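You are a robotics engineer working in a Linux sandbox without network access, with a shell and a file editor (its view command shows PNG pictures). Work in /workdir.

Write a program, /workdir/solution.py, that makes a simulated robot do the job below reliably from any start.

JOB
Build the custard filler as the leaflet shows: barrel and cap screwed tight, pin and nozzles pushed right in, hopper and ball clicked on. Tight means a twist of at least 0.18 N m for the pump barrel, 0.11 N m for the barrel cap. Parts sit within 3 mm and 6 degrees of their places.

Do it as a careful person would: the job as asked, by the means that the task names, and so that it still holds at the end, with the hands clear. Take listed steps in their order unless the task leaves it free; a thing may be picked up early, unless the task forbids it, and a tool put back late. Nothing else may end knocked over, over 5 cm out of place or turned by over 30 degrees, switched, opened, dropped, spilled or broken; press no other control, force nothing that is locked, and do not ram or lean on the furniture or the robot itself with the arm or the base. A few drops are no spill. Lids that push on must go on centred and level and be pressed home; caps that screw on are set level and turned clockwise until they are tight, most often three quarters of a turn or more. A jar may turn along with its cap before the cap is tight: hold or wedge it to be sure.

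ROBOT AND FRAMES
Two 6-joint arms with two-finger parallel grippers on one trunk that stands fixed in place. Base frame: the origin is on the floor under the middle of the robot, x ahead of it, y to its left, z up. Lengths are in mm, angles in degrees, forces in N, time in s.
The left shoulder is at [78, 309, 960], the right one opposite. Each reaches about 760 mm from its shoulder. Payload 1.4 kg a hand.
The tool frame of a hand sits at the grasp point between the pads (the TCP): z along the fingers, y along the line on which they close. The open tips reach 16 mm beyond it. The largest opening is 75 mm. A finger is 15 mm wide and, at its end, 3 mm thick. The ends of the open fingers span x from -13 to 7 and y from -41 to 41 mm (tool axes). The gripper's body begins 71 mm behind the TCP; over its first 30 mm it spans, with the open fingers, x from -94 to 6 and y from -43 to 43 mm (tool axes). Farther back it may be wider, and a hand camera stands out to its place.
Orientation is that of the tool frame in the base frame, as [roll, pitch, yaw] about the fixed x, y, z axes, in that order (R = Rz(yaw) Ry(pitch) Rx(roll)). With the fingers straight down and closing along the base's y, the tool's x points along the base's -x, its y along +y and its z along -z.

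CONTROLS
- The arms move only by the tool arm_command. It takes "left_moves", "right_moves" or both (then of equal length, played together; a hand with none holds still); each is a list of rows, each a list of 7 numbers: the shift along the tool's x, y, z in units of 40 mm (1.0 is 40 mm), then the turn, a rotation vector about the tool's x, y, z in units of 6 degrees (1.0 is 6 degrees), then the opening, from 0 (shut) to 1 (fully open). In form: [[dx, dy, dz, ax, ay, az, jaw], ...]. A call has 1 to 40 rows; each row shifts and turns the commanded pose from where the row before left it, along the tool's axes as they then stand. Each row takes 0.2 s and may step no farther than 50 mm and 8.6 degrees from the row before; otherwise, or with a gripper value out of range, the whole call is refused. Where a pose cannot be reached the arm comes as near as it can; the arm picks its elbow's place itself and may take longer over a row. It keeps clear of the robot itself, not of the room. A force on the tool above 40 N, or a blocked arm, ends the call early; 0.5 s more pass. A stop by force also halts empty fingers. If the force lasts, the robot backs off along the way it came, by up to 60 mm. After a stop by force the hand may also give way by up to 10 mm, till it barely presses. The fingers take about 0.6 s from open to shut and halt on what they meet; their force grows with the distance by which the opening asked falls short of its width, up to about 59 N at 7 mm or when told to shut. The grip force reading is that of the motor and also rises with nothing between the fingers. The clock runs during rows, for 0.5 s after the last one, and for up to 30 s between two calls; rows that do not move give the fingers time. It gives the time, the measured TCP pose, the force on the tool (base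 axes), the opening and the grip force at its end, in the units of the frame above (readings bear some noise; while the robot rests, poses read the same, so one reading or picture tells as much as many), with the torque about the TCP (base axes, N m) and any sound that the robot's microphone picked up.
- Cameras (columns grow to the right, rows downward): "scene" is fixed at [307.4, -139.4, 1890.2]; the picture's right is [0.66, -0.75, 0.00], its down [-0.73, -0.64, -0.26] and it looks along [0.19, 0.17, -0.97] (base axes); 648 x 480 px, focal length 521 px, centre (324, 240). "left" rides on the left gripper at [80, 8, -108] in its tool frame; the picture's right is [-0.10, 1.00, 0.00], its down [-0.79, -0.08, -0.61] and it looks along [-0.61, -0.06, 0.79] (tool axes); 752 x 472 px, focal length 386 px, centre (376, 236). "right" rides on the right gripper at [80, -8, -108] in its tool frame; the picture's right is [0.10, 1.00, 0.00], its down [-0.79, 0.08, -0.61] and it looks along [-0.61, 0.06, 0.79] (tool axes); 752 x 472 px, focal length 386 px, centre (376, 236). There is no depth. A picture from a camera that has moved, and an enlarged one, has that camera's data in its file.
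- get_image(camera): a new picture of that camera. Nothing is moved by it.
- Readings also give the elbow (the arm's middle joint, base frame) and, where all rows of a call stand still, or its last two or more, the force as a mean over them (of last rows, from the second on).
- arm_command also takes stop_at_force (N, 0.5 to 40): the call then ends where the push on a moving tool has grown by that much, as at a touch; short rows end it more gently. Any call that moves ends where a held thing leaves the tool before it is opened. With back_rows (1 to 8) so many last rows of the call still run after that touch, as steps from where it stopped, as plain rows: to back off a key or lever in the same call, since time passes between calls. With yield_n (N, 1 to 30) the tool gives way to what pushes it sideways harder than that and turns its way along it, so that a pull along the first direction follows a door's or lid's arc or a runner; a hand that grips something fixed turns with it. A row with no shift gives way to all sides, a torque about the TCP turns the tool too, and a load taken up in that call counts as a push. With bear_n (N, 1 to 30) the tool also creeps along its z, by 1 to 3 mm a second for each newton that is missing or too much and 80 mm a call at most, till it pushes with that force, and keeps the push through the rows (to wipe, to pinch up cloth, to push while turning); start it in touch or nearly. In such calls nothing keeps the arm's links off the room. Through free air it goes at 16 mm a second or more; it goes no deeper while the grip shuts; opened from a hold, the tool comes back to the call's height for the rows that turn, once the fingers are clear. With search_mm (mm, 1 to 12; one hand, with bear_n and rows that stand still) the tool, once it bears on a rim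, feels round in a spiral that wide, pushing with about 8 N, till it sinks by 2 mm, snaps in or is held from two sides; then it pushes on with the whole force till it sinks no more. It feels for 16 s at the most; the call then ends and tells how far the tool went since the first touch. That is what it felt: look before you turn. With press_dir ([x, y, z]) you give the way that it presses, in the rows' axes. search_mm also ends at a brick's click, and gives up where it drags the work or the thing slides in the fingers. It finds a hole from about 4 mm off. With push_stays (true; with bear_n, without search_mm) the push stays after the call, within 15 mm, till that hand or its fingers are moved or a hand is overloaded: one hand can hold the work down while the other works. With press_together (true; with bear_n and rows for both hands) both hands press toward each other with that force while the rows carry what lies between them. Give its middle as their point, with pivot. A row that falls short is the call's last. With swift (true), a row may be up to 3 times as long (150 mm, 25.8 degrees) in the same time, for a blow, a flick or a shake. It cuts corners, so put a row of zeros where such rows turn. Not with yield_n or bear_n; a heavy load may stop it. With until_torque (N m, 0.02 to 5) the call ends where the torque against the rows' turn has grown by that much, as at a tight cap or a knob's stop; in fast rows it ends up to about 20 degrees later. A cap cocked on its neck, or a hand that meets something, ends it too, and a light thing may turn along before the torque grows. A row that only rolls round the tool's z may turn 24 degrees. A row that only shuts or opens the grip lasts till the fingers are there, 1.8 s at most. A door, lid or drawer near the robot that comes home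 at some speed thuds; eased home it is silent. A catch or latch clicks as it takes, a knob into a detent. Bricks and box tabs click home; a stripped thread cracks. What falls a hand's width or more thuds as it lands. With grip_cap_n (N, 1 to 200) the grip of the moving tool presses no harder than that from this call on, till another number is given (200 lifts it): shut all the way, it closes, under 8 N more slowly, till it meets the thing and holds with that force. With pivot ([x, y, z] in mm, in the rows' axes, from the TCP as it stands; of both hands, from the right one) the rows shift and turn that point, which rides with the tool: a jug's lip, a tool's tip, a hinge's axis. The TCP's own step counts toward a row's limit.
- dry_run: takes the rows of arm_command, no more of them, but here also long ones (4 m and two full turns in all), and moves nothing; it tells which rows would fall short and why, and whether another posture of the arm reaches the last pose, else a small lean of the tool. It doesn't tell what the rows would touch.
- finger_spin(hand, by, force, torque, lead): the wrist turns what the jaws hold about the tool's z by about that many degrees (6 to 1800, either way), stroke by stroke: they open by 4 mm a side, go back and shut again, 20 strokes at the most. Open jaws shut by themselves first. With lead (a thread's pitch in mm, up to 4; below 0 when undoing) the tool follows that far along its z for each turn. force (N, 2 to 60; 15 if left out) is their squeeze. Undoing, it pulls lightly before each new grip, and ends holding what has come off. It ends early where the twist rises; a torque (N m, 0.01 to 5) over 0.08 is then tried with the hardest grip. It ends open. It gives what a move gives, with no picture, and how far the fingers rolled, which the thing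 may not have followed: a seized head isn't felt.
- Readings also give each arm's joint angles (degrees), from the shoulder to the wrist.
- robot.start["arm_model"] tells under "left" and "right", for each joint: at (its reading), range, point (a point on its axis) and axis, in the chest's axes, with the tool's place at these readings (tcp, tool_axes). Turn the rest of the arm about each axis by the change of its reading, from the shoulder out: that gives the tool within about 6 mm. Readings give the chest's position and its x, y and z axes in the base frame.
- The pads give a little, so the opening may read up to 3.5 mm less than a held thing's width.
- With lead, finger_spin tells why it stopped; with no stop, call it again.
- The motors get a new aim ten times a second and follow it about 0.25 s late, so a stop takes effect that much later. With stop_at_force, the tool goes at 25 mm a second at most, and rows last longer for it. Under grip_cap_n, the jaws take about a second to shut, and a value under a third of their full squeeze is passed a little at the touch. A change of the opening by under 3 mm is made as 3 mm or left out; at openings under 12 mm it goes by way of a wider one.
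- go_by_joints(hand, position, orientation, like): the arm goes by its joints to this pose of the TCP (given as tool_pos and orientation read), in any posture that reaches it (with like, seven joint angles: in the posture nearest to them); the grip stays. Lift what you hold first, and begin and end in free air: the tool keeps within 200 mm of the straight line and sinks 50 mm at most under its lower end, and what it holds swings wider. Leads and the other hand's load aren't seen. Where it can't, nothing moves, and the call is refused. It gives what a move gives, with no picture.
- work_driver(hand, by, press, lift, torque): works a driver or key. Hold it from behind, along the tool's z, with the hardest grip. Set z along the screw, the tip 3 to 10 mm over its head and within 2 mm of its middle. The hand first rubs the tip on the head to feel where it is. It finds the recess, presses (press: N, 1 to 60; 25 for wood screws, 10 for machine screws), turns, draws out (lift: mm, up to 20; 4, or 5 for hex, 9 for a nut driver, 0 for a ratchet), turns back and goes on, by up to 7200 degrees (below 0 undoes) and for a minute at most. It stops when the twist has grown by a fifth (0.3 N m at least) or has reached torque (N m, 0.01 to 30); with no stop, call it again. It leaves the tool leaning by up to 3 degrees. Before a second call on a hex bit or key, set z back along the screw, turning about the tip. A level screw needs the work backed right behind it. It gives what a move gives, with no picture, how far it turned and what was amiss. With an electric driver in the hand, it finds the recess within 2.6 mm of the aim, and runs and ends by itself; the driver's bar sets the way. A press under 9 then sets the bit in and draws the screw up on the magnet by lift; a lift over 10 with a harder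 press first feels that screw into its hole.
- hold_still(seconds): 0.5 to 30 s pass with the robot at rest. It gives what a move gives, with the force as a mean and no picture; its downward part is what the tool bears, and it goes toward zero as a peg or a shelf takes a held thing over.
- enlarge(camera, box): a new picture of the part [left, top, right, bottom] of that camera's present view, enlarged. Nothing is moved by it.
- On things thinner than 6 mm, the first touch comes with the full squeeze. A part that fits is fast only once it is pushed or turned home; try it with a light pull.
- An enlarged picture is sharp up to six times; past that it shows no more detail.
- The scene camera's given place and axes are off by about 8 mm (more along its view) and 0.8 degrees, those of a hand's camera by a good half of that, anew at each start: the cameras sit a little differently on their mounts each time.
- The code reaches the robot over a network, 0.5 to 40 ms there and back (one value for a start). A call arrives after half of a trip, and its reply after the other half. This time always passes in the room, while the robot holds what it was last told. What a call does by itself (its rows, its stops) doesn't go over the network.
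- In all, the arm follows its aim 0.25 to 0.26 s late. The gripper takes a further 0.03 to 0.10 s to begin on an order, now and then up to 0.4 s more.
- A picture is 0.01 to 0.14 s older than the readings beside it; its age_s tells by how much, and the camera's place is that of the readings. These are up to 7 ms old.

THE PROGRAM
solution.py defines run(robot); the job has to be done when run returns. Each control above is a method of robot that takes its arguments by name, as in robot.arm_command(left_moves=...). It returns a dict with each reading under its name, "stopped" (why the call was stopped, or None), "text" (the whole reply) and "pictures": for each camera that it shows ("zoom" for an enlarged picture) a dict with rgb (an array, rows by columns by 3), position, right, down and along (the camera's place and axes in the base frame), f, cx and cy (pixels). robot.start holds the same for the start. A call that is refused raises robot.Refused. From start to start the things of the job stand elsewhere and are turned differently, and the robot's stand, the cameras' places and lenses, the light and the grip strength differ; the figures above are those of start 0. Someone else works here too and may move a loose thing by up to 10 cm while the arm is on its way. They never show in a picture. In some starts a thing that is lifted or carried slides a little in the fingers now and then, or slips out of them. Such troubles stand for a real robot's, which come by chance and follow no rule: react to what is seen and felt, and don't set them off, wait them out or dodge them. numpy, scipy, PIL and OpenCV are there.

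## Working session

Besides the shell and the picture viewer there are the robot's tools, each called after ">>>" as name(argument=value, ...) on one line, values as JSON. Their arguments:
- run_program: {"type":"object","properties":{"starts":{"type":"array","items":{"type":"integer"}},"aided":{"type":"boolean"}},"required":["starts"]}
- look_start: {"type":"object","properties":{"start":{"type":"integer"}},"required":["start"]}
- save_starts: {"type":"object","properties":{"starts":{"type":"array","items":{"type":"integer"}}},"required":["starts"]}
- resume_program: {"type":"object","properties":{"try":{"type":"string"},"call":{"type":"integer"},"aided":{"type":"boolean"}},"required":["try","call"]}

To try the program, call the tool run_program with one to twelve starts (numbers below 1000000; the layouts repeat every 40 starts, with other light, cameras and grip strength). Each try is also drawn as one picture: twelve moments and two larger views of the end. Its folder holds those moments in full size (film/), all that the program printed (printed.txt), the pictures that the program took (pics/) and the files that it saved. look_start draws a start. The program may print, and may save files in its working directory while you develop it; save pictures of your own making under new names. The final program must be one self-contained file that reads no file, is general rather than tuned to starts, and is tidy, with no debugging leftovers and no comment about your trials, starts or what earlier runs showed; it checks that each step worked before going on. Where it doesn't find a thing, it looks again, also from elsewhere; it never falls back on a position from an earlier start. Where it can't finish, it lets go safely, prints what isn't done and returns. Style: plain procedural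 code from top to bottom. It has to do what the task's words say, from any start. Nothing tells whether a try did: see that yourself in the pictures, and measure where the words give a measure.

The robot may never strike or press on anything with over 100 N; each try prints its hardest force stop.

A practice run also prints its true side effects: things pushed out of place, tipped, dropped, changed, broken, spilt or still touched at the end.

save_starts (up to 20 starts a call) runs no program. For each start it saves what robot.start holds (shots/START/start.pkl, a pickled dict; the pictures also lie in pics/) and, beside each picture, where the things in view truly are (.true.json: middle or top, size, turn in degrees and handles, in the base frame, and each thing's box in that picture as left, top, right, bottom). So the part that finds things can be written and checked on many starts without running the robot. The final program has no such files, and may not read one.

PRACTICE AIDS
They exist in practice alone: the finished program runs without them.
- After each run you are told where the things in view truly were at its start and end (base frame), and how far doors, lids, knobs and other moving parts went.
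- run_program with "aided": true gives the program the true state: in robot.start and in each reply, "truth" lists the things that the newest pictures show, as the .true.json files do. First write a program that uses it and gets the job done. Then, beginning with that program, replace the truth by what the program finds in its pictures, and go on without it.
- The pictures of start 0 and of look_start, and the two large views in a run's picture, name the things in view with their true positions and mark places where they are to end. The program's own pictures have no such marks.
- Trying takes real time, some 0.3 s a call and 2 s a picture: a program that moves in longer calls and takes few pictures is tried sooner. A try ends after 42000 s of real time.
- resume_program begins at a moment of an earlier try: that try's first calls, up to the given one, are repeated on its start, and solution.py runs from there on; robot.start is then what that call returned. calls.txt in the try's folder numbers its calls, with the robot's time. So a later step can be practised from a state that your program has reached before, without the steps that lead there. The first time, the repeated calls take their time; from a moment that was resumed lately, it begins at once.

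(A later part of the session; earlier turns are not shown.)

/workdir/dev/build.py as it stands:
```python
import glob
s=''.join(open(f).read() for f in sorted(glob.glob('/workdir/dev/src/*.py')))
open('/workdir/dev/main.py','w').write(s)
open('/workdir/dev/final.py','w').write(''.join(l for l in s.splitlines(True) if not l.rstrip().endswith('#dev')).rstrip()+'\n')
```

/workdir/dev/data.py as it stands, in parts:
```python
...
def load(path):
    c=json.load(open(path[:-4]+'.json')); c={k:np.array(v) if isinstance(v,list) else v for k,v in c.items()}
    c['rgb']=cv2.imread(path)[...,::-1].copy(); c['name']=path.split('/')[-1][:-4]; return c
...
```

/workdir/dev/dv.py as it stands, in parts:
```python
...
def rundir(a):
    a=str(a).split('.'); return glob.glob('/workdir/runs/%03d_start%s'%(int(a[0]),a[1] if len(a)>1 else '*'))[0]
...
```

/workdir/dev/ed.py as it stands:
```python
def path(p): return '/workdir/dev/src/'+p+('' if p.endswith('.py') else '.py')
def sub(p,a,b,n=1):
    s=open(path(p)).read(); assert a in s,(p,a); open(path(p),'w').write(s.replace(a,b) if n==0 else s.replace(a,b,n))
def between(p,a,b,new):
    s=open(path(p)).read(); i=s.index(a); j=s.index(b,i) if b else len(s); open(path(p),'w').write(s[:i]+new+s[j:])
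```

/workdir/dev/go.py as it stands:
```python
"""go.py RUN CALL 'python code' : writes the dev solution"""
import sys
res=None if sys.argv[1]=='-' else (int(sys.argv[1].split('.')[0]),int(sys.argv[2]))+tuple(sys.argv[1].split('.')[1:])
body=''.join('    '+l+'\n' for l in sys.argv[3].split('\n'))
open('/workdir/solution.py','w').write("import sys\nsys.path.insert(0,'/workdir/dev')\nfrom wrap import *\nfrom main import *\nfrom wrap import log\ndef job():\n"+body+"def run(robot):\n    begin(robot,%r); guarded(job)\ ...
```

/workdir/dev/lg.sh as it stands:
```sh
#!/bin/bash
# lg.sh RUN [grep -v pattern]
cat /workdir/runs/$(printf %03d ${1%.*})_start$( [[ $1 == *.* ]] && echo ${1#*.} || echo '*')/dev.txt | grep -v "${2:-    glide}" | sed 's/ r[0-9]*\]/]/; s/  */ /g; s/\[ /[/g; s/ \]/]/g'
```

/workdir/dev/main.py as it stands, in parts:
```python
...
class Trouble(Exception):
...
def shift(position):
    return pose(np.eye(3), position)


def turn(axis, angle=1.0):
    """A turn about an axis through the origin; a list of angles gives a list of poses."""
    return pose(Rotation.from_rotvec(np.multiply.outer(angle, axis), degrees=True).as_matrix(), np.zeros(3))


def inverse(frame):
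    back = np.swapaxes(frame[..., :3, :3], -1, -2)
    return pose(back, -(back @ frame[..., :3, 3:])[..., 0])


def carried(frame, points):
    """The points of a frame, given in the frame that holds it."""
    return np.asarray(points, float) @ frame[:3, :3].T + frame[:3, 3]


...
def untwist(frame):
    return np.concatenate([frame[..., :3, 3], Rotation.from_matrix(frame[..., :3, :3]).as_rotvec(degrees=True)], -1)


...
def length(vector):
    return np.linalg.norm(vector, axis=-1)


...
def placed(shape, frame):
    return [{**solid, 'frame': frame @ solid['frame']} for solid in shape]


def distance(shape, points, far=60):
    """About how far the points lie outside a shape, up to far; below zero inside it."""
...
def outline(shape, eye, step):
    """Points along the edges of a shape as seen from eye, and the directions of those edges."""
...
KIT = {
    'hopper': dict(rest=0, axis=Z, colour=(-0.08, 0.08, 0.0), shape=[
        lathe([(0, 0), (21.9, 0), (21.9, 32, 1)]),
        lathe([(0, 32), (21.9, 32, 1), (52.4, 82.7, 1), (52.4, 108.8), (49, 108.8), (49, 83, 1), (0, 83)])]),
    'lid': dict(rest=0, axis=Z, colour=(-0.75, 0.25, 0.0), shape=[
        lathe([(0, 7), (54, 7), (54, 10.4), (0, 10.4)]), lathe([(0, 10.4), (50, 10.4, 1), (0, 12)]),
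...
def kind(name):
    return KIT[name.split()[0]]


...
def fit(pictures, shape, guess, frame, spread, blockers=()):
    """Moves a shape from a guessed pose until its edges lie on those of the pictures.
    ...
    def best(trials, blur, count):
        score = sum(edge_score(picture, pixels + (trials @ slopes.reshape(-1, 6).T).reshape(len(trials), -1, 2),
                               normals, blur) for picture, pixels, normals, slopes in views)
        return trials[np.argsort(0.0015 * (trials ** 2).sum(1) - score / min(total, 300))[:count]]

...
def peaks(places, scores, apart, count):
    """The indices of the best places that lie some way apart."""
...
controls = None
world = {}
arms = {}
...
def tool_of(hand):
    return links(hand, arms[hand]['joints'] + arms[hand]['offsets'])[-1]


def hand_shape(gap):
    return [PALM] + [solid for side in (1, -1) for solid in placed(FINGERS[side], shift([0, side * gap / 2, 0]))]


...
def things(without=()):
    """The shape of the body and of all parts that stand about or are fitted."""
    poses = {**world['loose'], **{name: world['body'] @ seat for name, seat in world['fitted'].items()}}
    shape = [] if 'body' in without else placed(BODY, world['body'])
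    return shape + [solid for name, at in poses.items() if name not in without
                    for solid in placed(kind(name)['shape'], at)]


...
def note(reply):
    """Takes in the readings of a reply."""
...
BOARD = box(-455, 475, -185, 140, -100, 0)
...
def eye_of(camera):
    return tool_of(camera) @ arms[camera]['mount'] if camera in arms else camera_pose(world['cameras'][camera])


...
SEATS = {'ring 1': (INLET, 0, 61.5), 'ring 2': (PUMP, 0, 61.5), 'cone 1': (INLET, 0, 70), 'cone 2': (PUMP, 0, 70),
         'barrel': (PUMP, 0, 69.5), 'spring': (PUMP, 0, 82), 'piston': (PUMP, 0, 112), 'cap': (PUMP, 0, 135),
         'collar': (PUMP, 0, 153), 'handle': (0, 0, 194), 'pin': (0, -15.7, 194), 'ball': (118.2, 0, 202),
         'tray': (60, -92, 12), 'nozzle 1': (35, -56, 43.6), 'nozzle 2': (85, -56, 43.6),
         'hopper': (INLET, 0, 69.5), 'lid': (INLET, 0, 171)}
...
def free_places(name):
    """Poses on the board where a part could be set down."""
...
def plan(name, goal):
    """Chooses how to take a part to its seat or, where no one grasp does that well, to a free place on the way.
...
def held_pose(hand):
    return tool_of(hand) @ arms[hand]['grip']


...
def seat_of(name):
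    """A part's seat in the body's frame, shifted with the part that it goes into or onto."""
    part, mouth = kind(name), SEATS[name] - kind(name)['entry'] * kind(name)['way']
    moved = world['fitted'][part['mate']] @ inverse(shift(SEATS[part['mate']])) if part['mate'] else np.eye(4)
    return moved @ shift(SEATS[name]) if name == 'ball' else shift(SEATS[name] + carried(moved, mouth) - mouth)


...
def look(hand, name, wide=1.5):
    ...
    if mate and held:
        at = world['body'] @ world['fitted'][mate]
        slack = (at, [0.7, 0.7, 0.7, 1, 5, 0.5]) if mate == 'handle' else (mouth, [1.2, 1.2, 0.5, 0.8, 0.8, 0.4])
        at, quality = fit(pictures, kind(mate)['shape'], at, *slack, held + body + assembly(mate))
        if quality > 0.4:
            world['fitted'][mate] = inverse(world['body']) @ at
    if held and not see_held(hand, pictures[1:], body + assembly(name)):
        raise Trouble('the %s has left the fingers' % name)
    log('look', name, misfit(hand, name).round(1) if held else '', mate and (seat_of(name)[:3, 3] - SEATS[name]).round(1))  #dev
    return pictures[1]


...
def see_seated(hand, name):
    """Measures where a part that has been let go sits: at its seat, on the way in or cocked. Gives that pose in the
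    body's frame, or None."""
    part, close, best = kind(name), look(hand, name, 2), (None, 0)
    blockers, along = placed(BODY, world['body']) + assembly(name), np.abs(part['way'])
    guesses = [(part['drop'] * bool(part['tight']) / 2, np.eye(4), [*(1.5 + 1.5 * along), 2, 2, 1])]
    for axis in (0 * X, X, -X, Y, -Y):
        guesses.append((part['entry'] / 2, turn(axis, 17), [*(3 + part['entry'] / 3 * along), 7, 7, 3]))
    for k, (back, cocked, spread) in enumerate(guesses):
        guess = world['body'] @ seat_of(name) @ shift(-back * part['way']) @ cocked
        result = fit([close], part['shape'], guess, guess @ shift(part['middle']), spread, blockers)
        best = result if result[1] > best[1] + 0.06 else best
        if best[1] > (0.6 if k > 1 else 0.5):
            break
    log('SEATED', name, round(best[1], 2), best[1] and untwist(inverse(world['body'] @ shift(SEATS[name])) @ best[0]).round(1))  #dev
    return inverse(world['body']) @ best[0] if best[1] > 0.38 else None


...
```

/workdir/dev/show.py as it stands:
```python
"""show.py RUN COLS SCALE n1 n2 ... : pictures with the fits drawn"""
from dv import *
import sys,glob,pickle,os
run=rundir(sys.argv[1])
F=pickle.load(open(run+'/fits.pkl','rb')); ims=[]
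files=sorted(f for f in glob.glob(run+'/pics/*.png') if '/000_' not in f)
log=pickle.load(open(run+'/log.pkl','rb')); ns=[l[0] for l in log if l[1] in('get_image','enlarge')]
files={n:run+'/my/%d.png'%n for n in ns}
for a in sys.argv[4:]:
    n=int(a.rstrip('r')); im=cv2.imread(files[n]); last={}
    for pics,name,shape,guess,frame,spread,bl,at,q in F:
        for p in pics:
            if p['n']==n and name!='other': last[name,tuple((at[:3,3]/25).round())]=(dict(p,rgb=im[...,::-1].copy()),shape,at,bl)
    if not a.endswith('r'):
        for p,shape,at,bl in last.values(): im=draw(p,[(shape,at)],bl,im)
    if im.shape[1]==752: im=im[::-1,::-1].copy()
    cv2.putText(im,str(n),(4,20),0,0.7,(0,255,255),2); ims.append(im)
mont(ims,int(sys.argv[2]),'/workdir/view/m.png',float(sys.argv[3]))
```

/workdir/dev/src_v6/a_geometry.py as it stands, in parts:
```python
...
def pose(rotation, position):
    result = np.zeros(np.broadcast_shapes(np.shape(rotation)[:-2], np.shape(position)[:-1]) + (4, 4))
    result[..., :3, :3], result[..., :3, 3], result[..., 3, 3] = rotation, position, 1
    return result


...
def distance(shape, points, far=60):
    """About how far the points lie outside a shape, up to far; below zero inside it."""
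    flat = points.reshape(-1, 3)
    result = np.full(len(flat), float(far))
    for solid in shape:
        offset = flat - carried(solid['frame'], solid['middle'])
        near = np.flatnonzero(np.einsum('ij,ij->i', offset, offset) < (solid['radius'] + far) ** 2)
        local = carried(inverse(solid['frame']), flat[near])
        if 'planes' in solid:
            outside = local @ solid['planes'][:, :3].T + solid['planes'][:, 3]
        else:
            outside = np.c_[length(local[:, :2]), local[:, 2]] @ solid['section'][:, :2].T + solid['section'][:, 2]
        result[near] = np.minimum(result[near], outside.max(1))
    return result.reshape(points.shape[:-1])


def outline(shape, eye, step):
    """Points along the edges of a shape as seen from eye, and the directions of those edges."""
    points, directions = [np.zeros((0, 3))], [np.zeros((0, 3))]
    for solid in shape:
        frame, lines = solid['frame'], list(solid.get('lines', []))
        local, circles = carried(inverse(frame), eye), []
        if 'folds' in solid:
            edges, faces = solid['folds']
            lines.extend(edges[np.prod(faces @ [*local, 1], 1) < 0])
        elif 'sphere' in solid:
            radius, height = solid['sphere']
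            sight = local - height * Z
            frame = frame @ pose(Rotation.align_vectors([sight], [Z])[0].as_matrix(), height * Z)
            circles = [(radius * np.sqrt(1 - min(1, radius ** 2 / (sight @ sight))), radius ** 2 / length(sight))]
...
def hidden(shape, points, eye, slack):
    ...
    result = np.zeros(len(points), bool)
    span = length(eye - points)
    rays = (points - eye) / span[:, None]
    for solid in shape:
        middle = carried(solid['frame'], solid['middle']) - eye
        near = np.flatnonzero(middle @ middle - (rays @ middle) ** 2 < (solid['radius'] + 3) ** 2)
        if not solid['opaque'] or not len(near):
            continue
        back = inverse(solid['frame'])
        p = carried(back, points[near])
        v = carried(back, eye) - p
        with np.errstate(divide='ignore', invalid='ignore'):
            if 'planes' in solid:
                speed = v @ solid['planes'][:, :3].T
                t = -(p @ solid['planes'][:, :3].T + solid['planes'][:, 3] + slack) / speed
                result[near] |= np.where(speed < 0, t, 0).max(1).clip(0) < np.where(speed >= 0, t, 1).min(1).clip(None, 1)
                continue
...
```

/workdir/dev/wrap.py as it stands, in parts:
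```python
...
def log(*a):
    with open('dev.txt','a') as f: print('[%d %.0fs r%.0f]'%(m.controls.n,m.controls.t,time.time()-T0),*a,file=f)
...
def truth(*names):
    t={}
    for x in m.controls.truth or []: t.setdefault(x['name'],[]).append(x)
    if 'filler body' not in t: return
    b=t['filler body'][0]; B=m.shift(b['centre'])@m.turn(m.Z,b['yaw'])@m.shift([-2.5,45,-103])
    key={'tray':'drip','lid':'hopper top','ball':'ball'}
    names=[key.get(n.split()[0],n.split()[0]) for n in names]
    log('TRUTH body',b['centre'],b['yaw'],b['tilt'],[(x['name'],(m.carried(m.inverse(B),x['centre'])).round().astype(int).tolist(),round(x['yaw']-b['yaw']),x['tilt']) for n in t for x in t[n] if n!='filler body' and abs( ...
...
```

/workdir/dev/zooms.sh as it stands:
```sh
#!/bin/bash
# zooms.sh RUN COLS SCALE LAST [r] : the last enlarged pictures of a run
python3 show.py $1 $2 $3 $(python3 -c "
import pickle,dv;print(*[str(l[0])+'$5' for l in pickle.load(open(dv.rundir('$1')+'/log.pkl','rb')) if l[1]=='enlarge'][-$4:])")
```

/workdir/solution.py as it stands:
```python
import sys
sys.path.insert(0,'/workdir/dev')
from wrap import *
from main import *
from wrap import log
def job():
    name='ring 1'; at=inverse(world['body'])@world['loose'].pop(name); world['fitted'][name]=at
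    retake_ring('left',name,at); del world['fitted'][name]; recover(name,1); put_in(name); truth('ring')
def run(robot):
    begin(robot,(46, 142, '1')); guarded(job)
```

```bash
cd /workdir/dev; ./lg.sh 54 "    glide\|trim\|  fit\|search" | tail -40 | cut -c1-200
```

```text
[147 214s] look ring 1 None
[153 219s] look ring 1 None
[154 221s] pick miss [0.5 0.3 -0.8 0.1 0.3 0.]
[155 224s] gap 4.6 for 6 [2. -1.1 -0.9 -0.2 0.3 0.1]
[163 231s] look ring 1 [-12.8 -47.8 59.8 -3.3 -1.5 0.6] None
[169 237s] look ring 1 [-2.6 -2.1 29.5 -1.7 -7.7 0.2] None
[171 240s] dip 0 [-1.9 0.1 20.3 -1.5 -7.7 0.2]
[172 242s] wipe [0.1 0.5 18.4 -0.6 -7.5 1.2]
[173 243s] straight [1.3 3.2 17.9 0.1 -7.9 0.5]
[176 244s] look ring 1 [0.2 6.8 20.4 -0.8 -0.3 0.7] None
[182 249s] look ring 1 [-2.4 -4.8 29.1 -1.3 -7.9 0.5] None
[187 253s] look ring 1 [-3.6 -2. 26.9 -1.7 -8.3 0.3] None
[192 257s] look ring 1 [-2.7 -0.8 29.6 -1.5 -7.9 0.1] None
[198 266s] dip 0 [-1.1 1.4 21.3 -1.2 -8.2 -0.2]
[199 268s] wipe [2.3 3.4 20.6 -0. -8.2 0.8]
[200 269s] straight [2.6 3.7 19. 0.4 -7.8 0.1]
[201 274s] rock [2.2 2.6 17.8 -0.3 -8.2 -0.6]
[204 274s] look ring 1 [4.6 9.3 20.9 -1.2 -2. -0.8] None
[210 280s] look ring 1 [-1.9 -0.5 25.7 -2.9 -12. 0.3] None
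[215 284s] look ring 1 [-1.1 -0.4 29.2 -1.4 -8.5 0.2] None
[220 292s] dip 1.2 [-0.8 2.3 21.2 -0.9 -8.5 0.3]
[221 293s] wipe [2.8 2.9 20.9 -0.2 -8. 0.9]
[222 294s] straight [2.3 3.9 19.4 0.4 -8.3 0.3]
[223 299s] rock [1.9 2. 17.5 -0.3 -8.1 -0.5]
[226 300s] look ring 1 [2.7 7.4 20.5 -0.7 -1. -1.9] None
[232 306s] look ring 1 [-1.9 -2.3 28. -2.9 -12.7 0.6] None
[237 310s] look ring 1 [-1.4 -1.4 30.8 -1.5 -9.1 -0.1] None
[241 316s] dip -1.2 [-2. -1.6 16. -2. -8.8 0.1]
[242 317s] wipe [0.9 0.7 16.3 -1.1 -7.8 1.]
[243 318s] straight [0.5 0.7 15.2 -0.7 -7.9 0.3]
[246 319s] look ring 1 [0.5 1.9 17.3 -2.2 -4.8 -0.7] None
[246 319s] STATE entered ring 1
[251 323s] look ring 1 None
[251 323s] SEATED ring 1 0.77 [-0.3 -2.1 0.6 -0.1 0.1 0.]
[251 323s] TRUTH body [514.0, 32.0, 855.0] -91.0 0 [('seal ring', [-79, -1, 66], -36, 0)]
```

```bash
cd /workdir/dev; cat >> wrap.py <<'E'
NAMES={'ring':'seal ring','cone':'valve cone','barrel':'pump barrel','spring':'return spring','piston':'piston','cap':'barrel cap','collar':'dose collar','handle':'pump handle','pin':'pivot pin','ball':'ball grip','tray':'drip catcher','nozzle':'filling nozzle','hopper':'custard hopper','lid':'hopper top'}
def centre(name):
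    p=m.outline(m.kind(name)['shape'],np.array([300.,200,100]),1)[0]; c=(p.min(0)+p.max(0))/2
    if name=='lid': c[2]=15
    return c
def verr_of(tr,name,at):
    """measured minus true centre, body frame; at is in the body frame"""
    b=[x for x in tr or [] if x['name']=='filler body']; c=[x for x in tr or [] if x['name']==NAMES[name.split()[0]]]
    if not b or not c: return ''
    B=m.shift(b[0]['centre'])@m.turn(m.Z,b[0]['yaw'])@m.shift([-2.5,45,-103])
    return min((m.carried(at,centre(name))-m.carried(m.inverse(B),x['centre']) for x in c),key=m.length).round(1)
def verr(name,at): return 'verr %s'%verr_of(m.controls.truth,name,at)
m.verr=verr
E
python3 - <<'E'
from ed import *
g='g_handling'
sub(g,"mate and (seat_of(name)[:3, 3] - SEATS[name]).round(1))  #dev","(seat_of(name)[:3, 3] - SEATS[name]).round(1) if mate else '', verr(name, inverse(world['body']) @ held_pose(hand)) if held else '')  #dev")
sub(g,"@ best[0]).round(1))  #dev","@ best[0]).round(1), best[1] and verr(name, inverse(world['body']) @ best[0]))  #dev")
E
python3 build.py; python3 - <<'E'
import pickle,numpy as np, main as m, wrap
for run in ('046_start0','046_start1','050_start1','054_start1'):
    F=pickle.load(open('/workdir/runs/%s/fits.pkl'%run,'rb')); L={l[0]:l[3] for l in pickle.load(open('/workdir/runs/%s/log.pkl'%run,'rb'))}; out=[]
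    body=None
    for pics,name,shape,guess,frame,spread,bl,at,q in F:
        if name=='body': body=at
        if name=='ring' and body is not None and q>0.6 and m.length(m.carried(m.inverse(body),at[:3,3])[1:]-[0,85])<14 and pics[-1]['n']<260:
            e=wrap.verr_of(L[pics[-1]['n']].get('truth'),'ring',m.inverse(body)@at)
            if len(e): out.append(e)
    print(run,len(out),np.mean(out,0).round(1),np.std(out,0).round(1))
E
```

```text
046_start0 23 [ 0.2 -0.1  0.5] [0.2 0.6 0.5]
046_start1 15 [-2.9 -0.  -0.6] [2.5 1.  0.8]
050_start1 4 [-0.5  0.1 -0. ] [0.2 0.2 0.3]
054_start1 4 [-0.4 -2.3 -0. ] [0.2 2.  0.3]
```

```bash
cd /workdir/dev; cat > st.py <<'E'
"""load(run,call): put a saved state into main for offline tests"""
import pickle,numpy as np, main as m, dv
def load(run,call):
    w,a=pickle.load(open(dv.rundir(run)+'/state_%d.pkl'%call,'rb')); m.world.update(w); m.arms.update(a); m.log=print
E
python3 - <<'E'
from st import *
import time
load('46.0',75)
for n in ('ring 1','barrel','lid','hopper','handle','tray','ball','pin'):
    t=time.time(); P=m.free_places(n); print(n,len(P),round(time.time()-t,1),[m.untwist(m.inverse(m.world['board'])@p)[:2].round().astype(int).tolist() for p in P[::1 if m.kind(n)['axis'] is m.Z else 3]][:10])
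E
python3 go.py - 0 "m.world['done']=[]; get_ready(); save('ready'); build(); stand_back()"
```

```text
ring 1 11 1.0 [[420, -40], [420, -140], [420, 20], [-60, 100], [20, 100], [100, 100], [-140, 100], [-340, 20], [-160, -80], [-160, 0]]
barrel 10 1.0 [[420, -40], [-400, -40], [420, 20], [-120, 100], [-40, 100], [40, 100], [420, -140], [120, 100], [-160, -80], [-160, 0]]
lid 6 0.9 [[-260, 100], [-200, 80], [420, -60], [420, -140], [420, 0], [-140, 100]]
hopper 14 0.9 [[-400, 100], [420, -40], [420, -140], [-340, 60], [420, 20], [120, 100], [-140, 80], [-80, 100], [-20, 100], [320, -40]]
handle 24 0.9 [[420, -40], [-120, 100], [-40, 100], [420, -140], [420, 20], [20, 80], [360, 60], [320, -40]]
tray 21 1.0 [[220, 100], [-80, 100], [0, 100], [80, 100], [420, -40], [420, 40], [420, -100]]
ball 20 0.9 [[400, 0], [420, -60], [420, -140], [340, 20], [-60, 100], [60, 100], [-140, 100], [-160, -80], [-160, 0], [0, 80]]
pin 60 0.9 [[420, -40], [420, -140], [-120, 100], [0, 100], [120, 100], [-160, -20], [160, -140], [160, -80], [420, 20], [-320, 40]]
```

```bash
cd /workdir/dev; python3 - <<'E'
from ed import *
between('f_planning',"def free_places(name):","def plan(name, goal):",'''def free_places(name):
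    """Poses on the board where a part could be set down."""
    part, taken = kind(name), placed(things([name]) + world['cradles'], inverse(world['board']))
    places = np.mgrid[-440:460:20, -160:130:20, 0:1].reshape(3, -1).T - part['low'] * Z
    skins = places[:, None] + part['skin']
    room = np.minimum(distance(taken, skins) - 15, -distance([BOARD], skins * [1, 1, 0] - 50 * Z)).min(1)
    return [world['board'] @ shift(places[k]) @ turn(Z, yaw) for k in peaks(places, room, 60, 20)
            for yaw in ((0,) if part['axis'] is Z else (-20, 0, 20))]


''')
E
python3 build.py; python3 - <<'E'
from st import *
import time
load('46.0',75)
for n in ('ring 1','lid','handle','tray'):
    t=time.time(); P=m.free_places(n); print(n,len(P),round(time.time()-t,1),[m.untwist(m.inverse(m.world['board'])@p)[:2].round().astype(int).tolist() for p in P[::1 if m.kind(n)['axis'] is m.Z else 3]][:10])
E
```

```text
ring 1 14 0.1 [[420, -40], [420, -120], [420, 20], [-120, 100], [-60, 100], [0, 100], [60, 100], [120, 100], [-340, 20], [-160, -80]]
lid 5 0.1 [[-220, 60], [-280, 60], [420, -60], [420, -120], [420, 0]]
handle 39 0.1 [[-120, 100], [-60, 100], [0, 100], [320, -160], [-140, -160], [-80, -160], [-20, -160], [40, -160], [-440, 120], [-440, 20]]
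tray 27 0.1 [[200, 80], [-100, 100], [-40, 100], [20, 100], [80, 100], [140, 100], [420, -40], [420, 40], [420, -100]]
```

>>> run_program(starts=[1,4], aided=true)

```text
start 1: the program ran to its end; ended at 2944 s after 2379 calls; force stops 1, the hardest at 55 N; side effects: cf nozzle0 is still touched; picture: runs/055_start1/film.png
truly, at the start (base frame, mm): filler body middle [514.0, 32.0, 855.0], turned -91.0 degrees; valve cone middle [433.0, 281.0, 764.0], turned -91.0 degrees; seal ring middle [435.0, 441.0, 763.0], turned -91.0 degrees; valve cone middle [432.0, 221.0, 764.0], turned -91.0 degrees; seal ring middle [434.0, 356.0, 763.0], turned -91.0 degrees; return spring middle [561.0, -161.0, 767.0], turned -91.0 degrees; piston middle [522.0, 249.0, 788.0], turned -91.0 degrees; dose collar middle [560.0, -231.0, 759.0], turned -91.0 degrees; pump handle middle [643.0, -343.0, 776.0], turned -91.0 degrees; pivot pin middle [461.0, -315.0, 772.0], turned -91.0 degrees; drip catcher middle [645.0, -193.0, 761.0], turned -91.0 degrees; filling nozzle middle [461.0, -170.0, 772.0], turned -91.0 degrees; filling nozzle middle [460.0, -240.0, 772.0], turned -91.0 degrees; hopper top middle [632.0, 267.0, 767.0], turned -91.0 degrees; pump barrel middle [525.0, 429.0, 789.0], turned -91.0 degrees; barrel cap middle [524.0, 339.0, 761.0], turned -91.0 degrees
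truly, at the end (base frame, mm): filler body middle [515.0, 35.0, 855.0], turned -93.0 degrees; seal ring middle [556.0, -34.0, 818.0], turned -159.0 degrees; valve cone middle [564.0, 115.0, 834.0], turned -104.0 degrees; seal ring middle [563.0, 116.0, 818.0], turned -114.0 degrees; return spring middle [556.0, -35.0, 849.0], turned -78.0 degrees; piston middle [557.0, -34.0, 900.0], turned -102.0 degrees; dose collar middle [557.0, -34.0, 912.0], turned -131.0 degrees; pump handle middle [557.0, -23.0, 953.0], turned -93.0 degrees; pivot pin middle [556.0, 36.0, 945.0], turned -92.0 degrees; drip catcher middle [467.0, -19.0, 773.0], turned -93.0 degrees; filling nozzle middle [459.0, -41.0, 791.0], turned -97.0 degrees; filling nozzle middle [484.0, 4.0, 796.0], turned -93.0 degrees; hopper top middle [636.0, 268.0, 767.0], turned -91.0 degrees; pump barrel middle [557.0, -34.0, 859.0], turned -102.0 degrees; barrel cap middle [557.0, -34.0, 896.0], turned -114.0 degrees; ball grip middle [554.0, -83.0, 968.0], turned -70.0 degrees
 stand_back()
                                                    ~~~~~^^
  File "/workdir/dev/main.py", line 1771, in build
    raise Trouble(trouble)
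main.Trouble: the nozzle 2 has left the fingers

start 4: the program ran to its end; ended at 429 s after 311 calls; force stops 0; side effects: none; picture: runs/055_start4/film.png
truly, at the start (base frame, mm): filler body middle [392.0, -331.0, 855.0], turned -137.0 degrees; valve cone middle [513.0, -99.0, 764.0], turned -137.0 degrees; seal ring middle [629.0, 11.0, 763.0], turned -137.0 degrees; valve cone middle [470.0, -141.0, 764.0], turned -137.0 degrees; seal ring middle [568.0, -48.0, 763.0], turned -137.0 degrees; return spring middle [287.0, -500.0, 767.0], turned -137.0 degrees; piston middle [553.0, -185.0, 788.0], turned -137.0 degrees; dose collar middle [236.0, -548.0, 759.0], turned -137.0 degrees; pump handle middle [214.0, -686.0, 776.0], turned -137.0 degrees; pivot pin middle [107.0, -536.0, 772.0], turned -137.0 degrees; drip catcher middle [323.0, -582.0, 761.0], turned -137.0 degrees; filling nozzle middle [211.0, -434.0, 772.0], turned -137.0 degrees; filling nozzle middle [160.0, -483.0, 772.0], turned -137.0 degrees; hopper top middle [643.0, -252.0, 767.0], turned -137.0 degrees; pump barrel middle [684.0, -62.0, 789.0], turned -137.0 degrees; barrel cap middle [619.0, -124.0, 761.0], turned -137.0 degrees
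truly, at the end (base frame, mm): filler body middle [392.0, -331.0, 855.0], turned -137.0 degrees; valve cone middle [513.0, -99.0, 764.0], turned -137.0 degrees; seal ring middle [629.0, 11.0, 763.0], turned -137.0 degrees; valve cone middle [470.0, -141.0, 764.0], turned -137.0 degrees; seal ring middle [483.0, -309.0, 829.0], turned -170.0 degrees; return spring middle [287.0, -500.0, 767.0], turned -137.0 degrees; piston middle [553.0, -185.0, 788.0], turned -137.0 degrees; dose collar middle [236.0, -548.0, 759.0], turned -137.0 degrees; pump handle middle [214.0, -686.0, 776.0], turned -137.0 degrees; pivot pin middle [108.0, -536.0, 772.0], turned -137.0 degrees; drip catcher middle [323.0, -582.0, 761.0], turned -137.0 degrees; filling nozzle middle [211.0, -434.0, 772.0], turned -137.0 degrees; filling nozzle middle [160.0, -483.0, 772.0], turned -137.0 degrees; hopper top middle [643.0, -251.0, 767.0], turned -137.0 degrees; pump barrel middle [684.0, -62.0, 789.0], turned -137.0 degrees; barrel cap middle [619.0, -123.0, 761.0], turned -137.0 degrees
d(); stand_back()
                                                    ~~~~~^^
  File "/workdir/dev/main.py", line 1771, in build
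    raise Trouble(trouble)
main.Trouble: the ring 1 does not sit right
```

```bash
cd /workdir/dev; ./lg.sh 55.1 "    glide\|trim\|  fit\|search" | grep "STATE\|TROUBLE\|STOPPED\|SOUND" | grep -v "entered\|STATE trouble" | cut -c1-150; echo; ./lg.sh 55.4 "    glide\|trim\|  fit\|search\|pick miss" | cut -c1-150 | head -70
```

```text
[75 113s] STATE ready
[148 224s] TROUBLE the ring 1 does not sit right
[174 249s] STATE ring 1
[258 346s] TROUBLE there is no free way for the left arm
[261 351s] STATE ring 2
[297 389s] STATE cone 1
[333 429s] STATE cone 2
[374 479s] STATE set barrel
[476 640s] STATE barrel
[516 691s] STATE spring
[560 745s] STATE piston
[614 806s] STATE set cap
[716 972s] STATE cap
[760 1022s] STATE collar
[917 1208s] TROUBLE the handle does not sit right
[1083 1404s] STOPPED stopped in row 3 (right hand): the held thing left the tool; the commanded pose is now the measured one
[1087 1406s] TROUBLE the handle has left the fingers
[1104 1422s] TROUBLE the handle does not sit right
[1180 1505s] STATE handle
[1256 1621s] STATE pin
[1308 1677s] SOUND heard: snap
[1318 1686s] STATE ball
[1358 1728s] STATE tray
[1449 1862s] STATE nozzle 1
[1623 2081s] TROUBLE the nozzle 2 does not go into its seat
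[1766 2243s] TROUBLE the nozzle 2 has left the fingers
[1924 2434s] TROUBLE the nozzle 2 does not go into its seat
[2057 2576s] TROUBLE the nozzle 2 does not go into its seat
[2222 2765s] TROUBLE the nozzle 2 does not go into its seat
[2375 2942s] STOPPED stopped in row 4 (right hand): the force on the tool passed its limit at 55 N (the readings are from after the stop); the command
[2379 2944s] TROUBLE the nozzle 2 has left the fingers

[4 2s] find_body () 0.69 [432.2 -376.4 768.1 -0. -0. -136.3]
[60 98s] STATE ready
[60 98s] grasp ring 1 right tilt 30 1.11 1.1
[72 140s] gap 5.6 for 6 [-0.5 0.6 -0.1 0.1 -0.2 -0.]
[79 149s] look ring 1 [19.3 -36.9 60.8 0.6 -0.3 -0.2] verr [0. -0.4 0.5]
[85 156s] look ring 1 [-2.3 0.7 32.5 -2.7 8.2 0.6] verr [0.2 0. 0.2]
[90 160s] look ring 1 [-1.3 -1.3 31.3 -2.9 7.5 0.4] verr [0.4 0.1 -0.]
[95 164s] look ring 1 [-1.4 -2.7 32. -2.5 7.6 0.4] verr [0.2 0.2 0.7]
[100 168s] look ring 1 [-1.9 -0.5 30.5 -2.9 7.1 0.] verr [0.5 0.3 0.2]
[103 173s] dip 0 [1.6 -0.5 16.5 -3.1 4.9 -0.4]
[104 174s] wipe [-1.1 -1.2 16.2 -2.3 6.3 -0.1]
[105 176s] straight [-0.7 -0.4 14.9 -2.6 6.7 0.]
[108 177s] look ring 1 [-0.8 -0.3 16. -0.4 5.2 -0.3] verr [0. 0.2 0.6]
[108 177s] STATE entered ring 1
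[113 181s] look ring 1 
[113 181s] SEATED ring 1 0.79 [-0. -0.2 12.4 -16.7 11.8 -1.7] verr [-0.1 -0. 0.8]
[118 190s] look ring 1 
[118 190s] SEATED ring 1 0.78 [-0.3 -0. 12.3 -16.9 11.9 -1.8] verr [-0.3 0.2 0.7]
[123 194s] look ring 1 
[123 194s] SEATED ring 1 0.76 [-0.8 0.6 11.8 -16.5 12.1 -0.] verr [-0.9 0.8 0.3]
[128 201s] look ring 1 
[128 201s] SEATED ring 1 0.71 [-0.1 0.1 12.7 -16.8 12.3 -0.] verr [-0.1 0.3 1.1]
[133 212s] look ring 1 
[139 218s] look ring 1 
[141 222s] gap 6.2 for 6 [-0.2 0.4 -0.1 0.2 -0. -0.6]
[142 223s] TROUBLE the ring 1 does not sit right
[142 223s] STATE trouble
[149 230s] look ring 1 [14.8 -10.5 47.6 -4.3 -3.8 0.7] verr [-0.2 0.3 0.2]
[155 235s] look ring 1 [0.1 -0.1 31.8 -5.6 4.8 0.3] verr [0.2 0. 1.5]
[157 238s] dip 0 [1.8 -0.1 18. -6.4 3.5 0.3]
[158 240s] wipe [-1.4 -1.5 18.4 -5.8 4. 0.]
[159 241s] straight [0.1 -0.4 17. -5.9 3.9 0.1]
[162 242s] look ring 1 [-0.5 -0.6 17.3 -5.6 3.8 0.1] verr [0.2 0.3 -0.]
[162 242s] STATE entered ring 1
[167 246s] look ring 1 
[167 246s] SEATED ring 1 0.78 [-0.3 0.2 12.2 -16.2 11.5 -1.7] verr [-0.4 0.4 -0.4]
[172 254s] look ring 1 
[172 254s] SEATED ring 1 0.77 [-0.2 0.1 12.4 -16.7 11.1 -1.6] verr [-0.4 0.3 -0.2]
[177 259s] look ring 1 
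[177 259s] SEATED ring 1 0.77 [-0.9 0.7 11.8 -16.3 11.3 -0.] verr [-1.1 0.9 -0.8]
[182 266s] look ring 1 
[182 266s] SEATED ring 1 0.69 [-0.1 0.2 12.8 -16.6 11.5 -0.] verr [-0.2 0.4 0.2]
[187 276s] look ring 1 
[193 282s] look ring 1 
[195 287s] gap 7.0 for 6 [0.5 -0.8 0.1 -0.2 0.2 -0.]
[196 288s] TROUBLE the ring 1 does not sit right
[196 288s] STATE trouble
[199 293s] TROUBLE there is no free way for the right arm
[199 293s] STATE trouble
[206 300s] look ring 1 [15.4 -12.9 46.8 -4.6 0.6 0.3] verr [-0.1 0.1 0.5]
[212 305s] look ring 1 [1.1 -0.9 31.1 -5.5 4.2 0.2] verr [0.4 -0.1 0.8]
[215 310s] dip 0 [1.6 -0.8 15.8 -5.8 3. 0.3]
[216 311s] wipe [-0.3 -1.7 16.4 -5.5 3.6 -0.]
[217 312s] straight [0.5 -1.3 15.1 -6.3 4.3 0.1]
[220 313s] look ring 1 [-0.5 -0.7 16.7 -4.6 3.8 0.2] verr [-0.5 0.8 0.3]
[220 313s] STATE entered ring 1
[225 318s] look ring 1 
[225 318s] SEATED ring 1 0.78 [-0.3 0.2 12. -12.2 16. -2.4] verr [-0.1 0.1 0.4]
[230 326s] look ring 1 
[230 326s] SEATED ring 1 0.79 [-0.5 0.3 12.1 -12.8 15.7 -2.3] verr [-0.3 0.2 0.6]
[235 331s] look ring 1 
[235 331s] SEATED ring 1 0.54 [-0.9 4.2 6.7 -4.1 4.2 -0.] verr [-1.5 3.6 -4.6]
[240 337s] look ring 1 
[240 337s] SEATED ring 1 0.76 [-0.2 -0.3 12.3 -12.1 15.9 0.] verr [-0. -0.4 0.8]
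[245 347s] look ring 1 
[251 352s] look ring 1 
[253 357s] gap 6.4 for 6 [0.6 -0.9 0.3 -0. 0. 0.5]
[254 358s] TROUBLE the ring 1 does not sit right
[254 358s] STATE trouble
[257 362s] TROUBLE there is no free way for the right arm
```

```bash
cd /workdir/dev
grep -n "inverse(solid\['frame'\])\|inverse(frame), eye" src/a_geometry.py; python3 - <<'E'
from ed import *
a='a_geometry'
sub(a,"carried(inverse(solid['frame']), flat[near])","carried(np.linalg.inv(solid['frame']), flat[near])")
sub(a,"carried(inverse(frame), eye), []","carried(np.linalg.inv(frame), eye), []")
sub(a,"back = inverse(solid['frame'])","back = np.linalg.inv(solid['frame'])")
E
python3 build.py; cat > t7.py <<'E'
from st import *
import cv2
load('46.0',75); m.log=lambda *a:0
run=dv.rundir('49'); L=pickle.load(open(run+'/log.pkl','rb')); F=pickle.load(open(run+'/fits.pkl','rb'))
import json,glob
Z=[json.load(open(f)) for f in sorted(glob.glob(run+'/pics/*zoom.json'))]; k=0
for n,name,kw,r in L:
    if 'left_tool_pos' in r and 'left_joint angles' in r: m.note(r)
    if name=='enlarge':
        j=Z[k]; k+=1
        if n in (93,95): continue
        im=cv2.imread(run+'/my/%d.png'%n)[...,::-1].copy(); T=m.tool_of('left')
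        p=dict(rgb=im,f=j['f'],cx=j['cx'],cy=j['cy'],pose=m.eye_of('left'),hand=m.placed(m.hand_shape(m.arms['left']['gap']),T))
        if n in(90,112):
            at=[f[7] for f in F if f[0][0]['n']<n][-1]; y=T[:3,1]*[1,1,0]; y/=m.length(y); at=m.pose(np.c_[np.cross(y,m.Z),y,m.Z],at[:3,3]); grip=m.inverse(T)@at
        res=[]
        for sx in (0.98,1,1.02,1.04,1.07,1.1,1.13):
            for sy in ((0.94,0.96,0.98,1) if n==90 else (0.84,0.86,0.88,0.9,0.92)):
                a,q=m.fit([p],m.placed(m.KIT['ring']['shape'],np.diag([sx,sy,1,1])),T@grip,T,[1,1,1,1,1.5,0.01])
                res.append((round(q,3),sx,sy,m.untwist(m.inverse(T)@a@m.inverse(grip)).round(1).tolist()))
        print(n,m.arms['left']['gap']); [print('  ',*x) for x in sorted(res)[::-1][:4]]
E
python3 t7.py
```

```text
126:        local = carried(inverse(solid['frame']), flat[near])
140:        local, circles = carried(inverse(frame), eye), []
179:        back = inverse(solid['frame'])
90 44.2
   0.775 0.98 0.94 [0.2, -2.1, 0.3, -0.3, -0.3, 0.0]
   0.774 1.02 0.94 [-0.2, -2.1, 0.5, -0.3, 0.4, 0.0]
   0.773 1 0.94 [0.0, -2.1, 0.4, -0.3, 0.1, 0.0]
   0.771 1.04 0.94 [-0.3, -2.1, 0.6, -0.2, 0.7, 0.0]
112 39.3
   0.751 1.07 0.84 [-1.7, -0.6, 1.8, 2.2, -0.2, 0.0]
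   0.748 1.1 0.84 [-1.9, -0.6, 2.0, 2.2, 0.3, 0.0]
   0.748 1.04 0.84 [-1.4, -0.6, 1.6, 2.1, -0.7, 0.0]
   0.748 1.02 0.84 [-1.2, -0.6, 1.5, 2.1, -1.0, 0.0]
115 39.3
   0.751 1.1 0.84 [-2.0, -0.6, 2.1, 2.1, 0.3, 0.0]
   0.75 1.07 0.84 [-1.7, -0.6, 1.8, 2.1, -0.2, 0.0]
   0.744 1.13 0.84 [-2.3, -0.6, 2.4, 2.1, 0.7, 0.0]
   0.742 1.04 0.84 [-1.4, -0.6, 1.6, 2.1, -0.7, 0.0]
117 39.3
   0.75 1.1 0.84 [-2.0, -0.6, 2.1, 2.1, 0.3, 0.0]
   0.749 1.07 0.84 [-1.7, -0.6, 1.8, 2.1, -0.2, 0.0]
   0.747 1.13 0.84 [-2.3, -0.6, 2.4, 2.1, 0.7, 0.0]
   0.741 1.04 0.84 [-1.4, -0.6, 1.5, 2.1, -0.7, 0.0]
```

```bash
cd /workdir; wc -l dev/src/*; ls runs | tail -5
```

```text
  205 dev/src/a_geometry.py
   77 dev/src/b_kit.py
  152 dev/src/c_vision.py
  325 dev/src/d_arm.py
  242 dev/src/e_looking.py
  142 dev/src/f_planning.py
  548 dev/src/g_handling.py
  110 dev/src/h_job.py
 1801 total
052_start1
053_start1
054_start1
055_start1
055_start4
```

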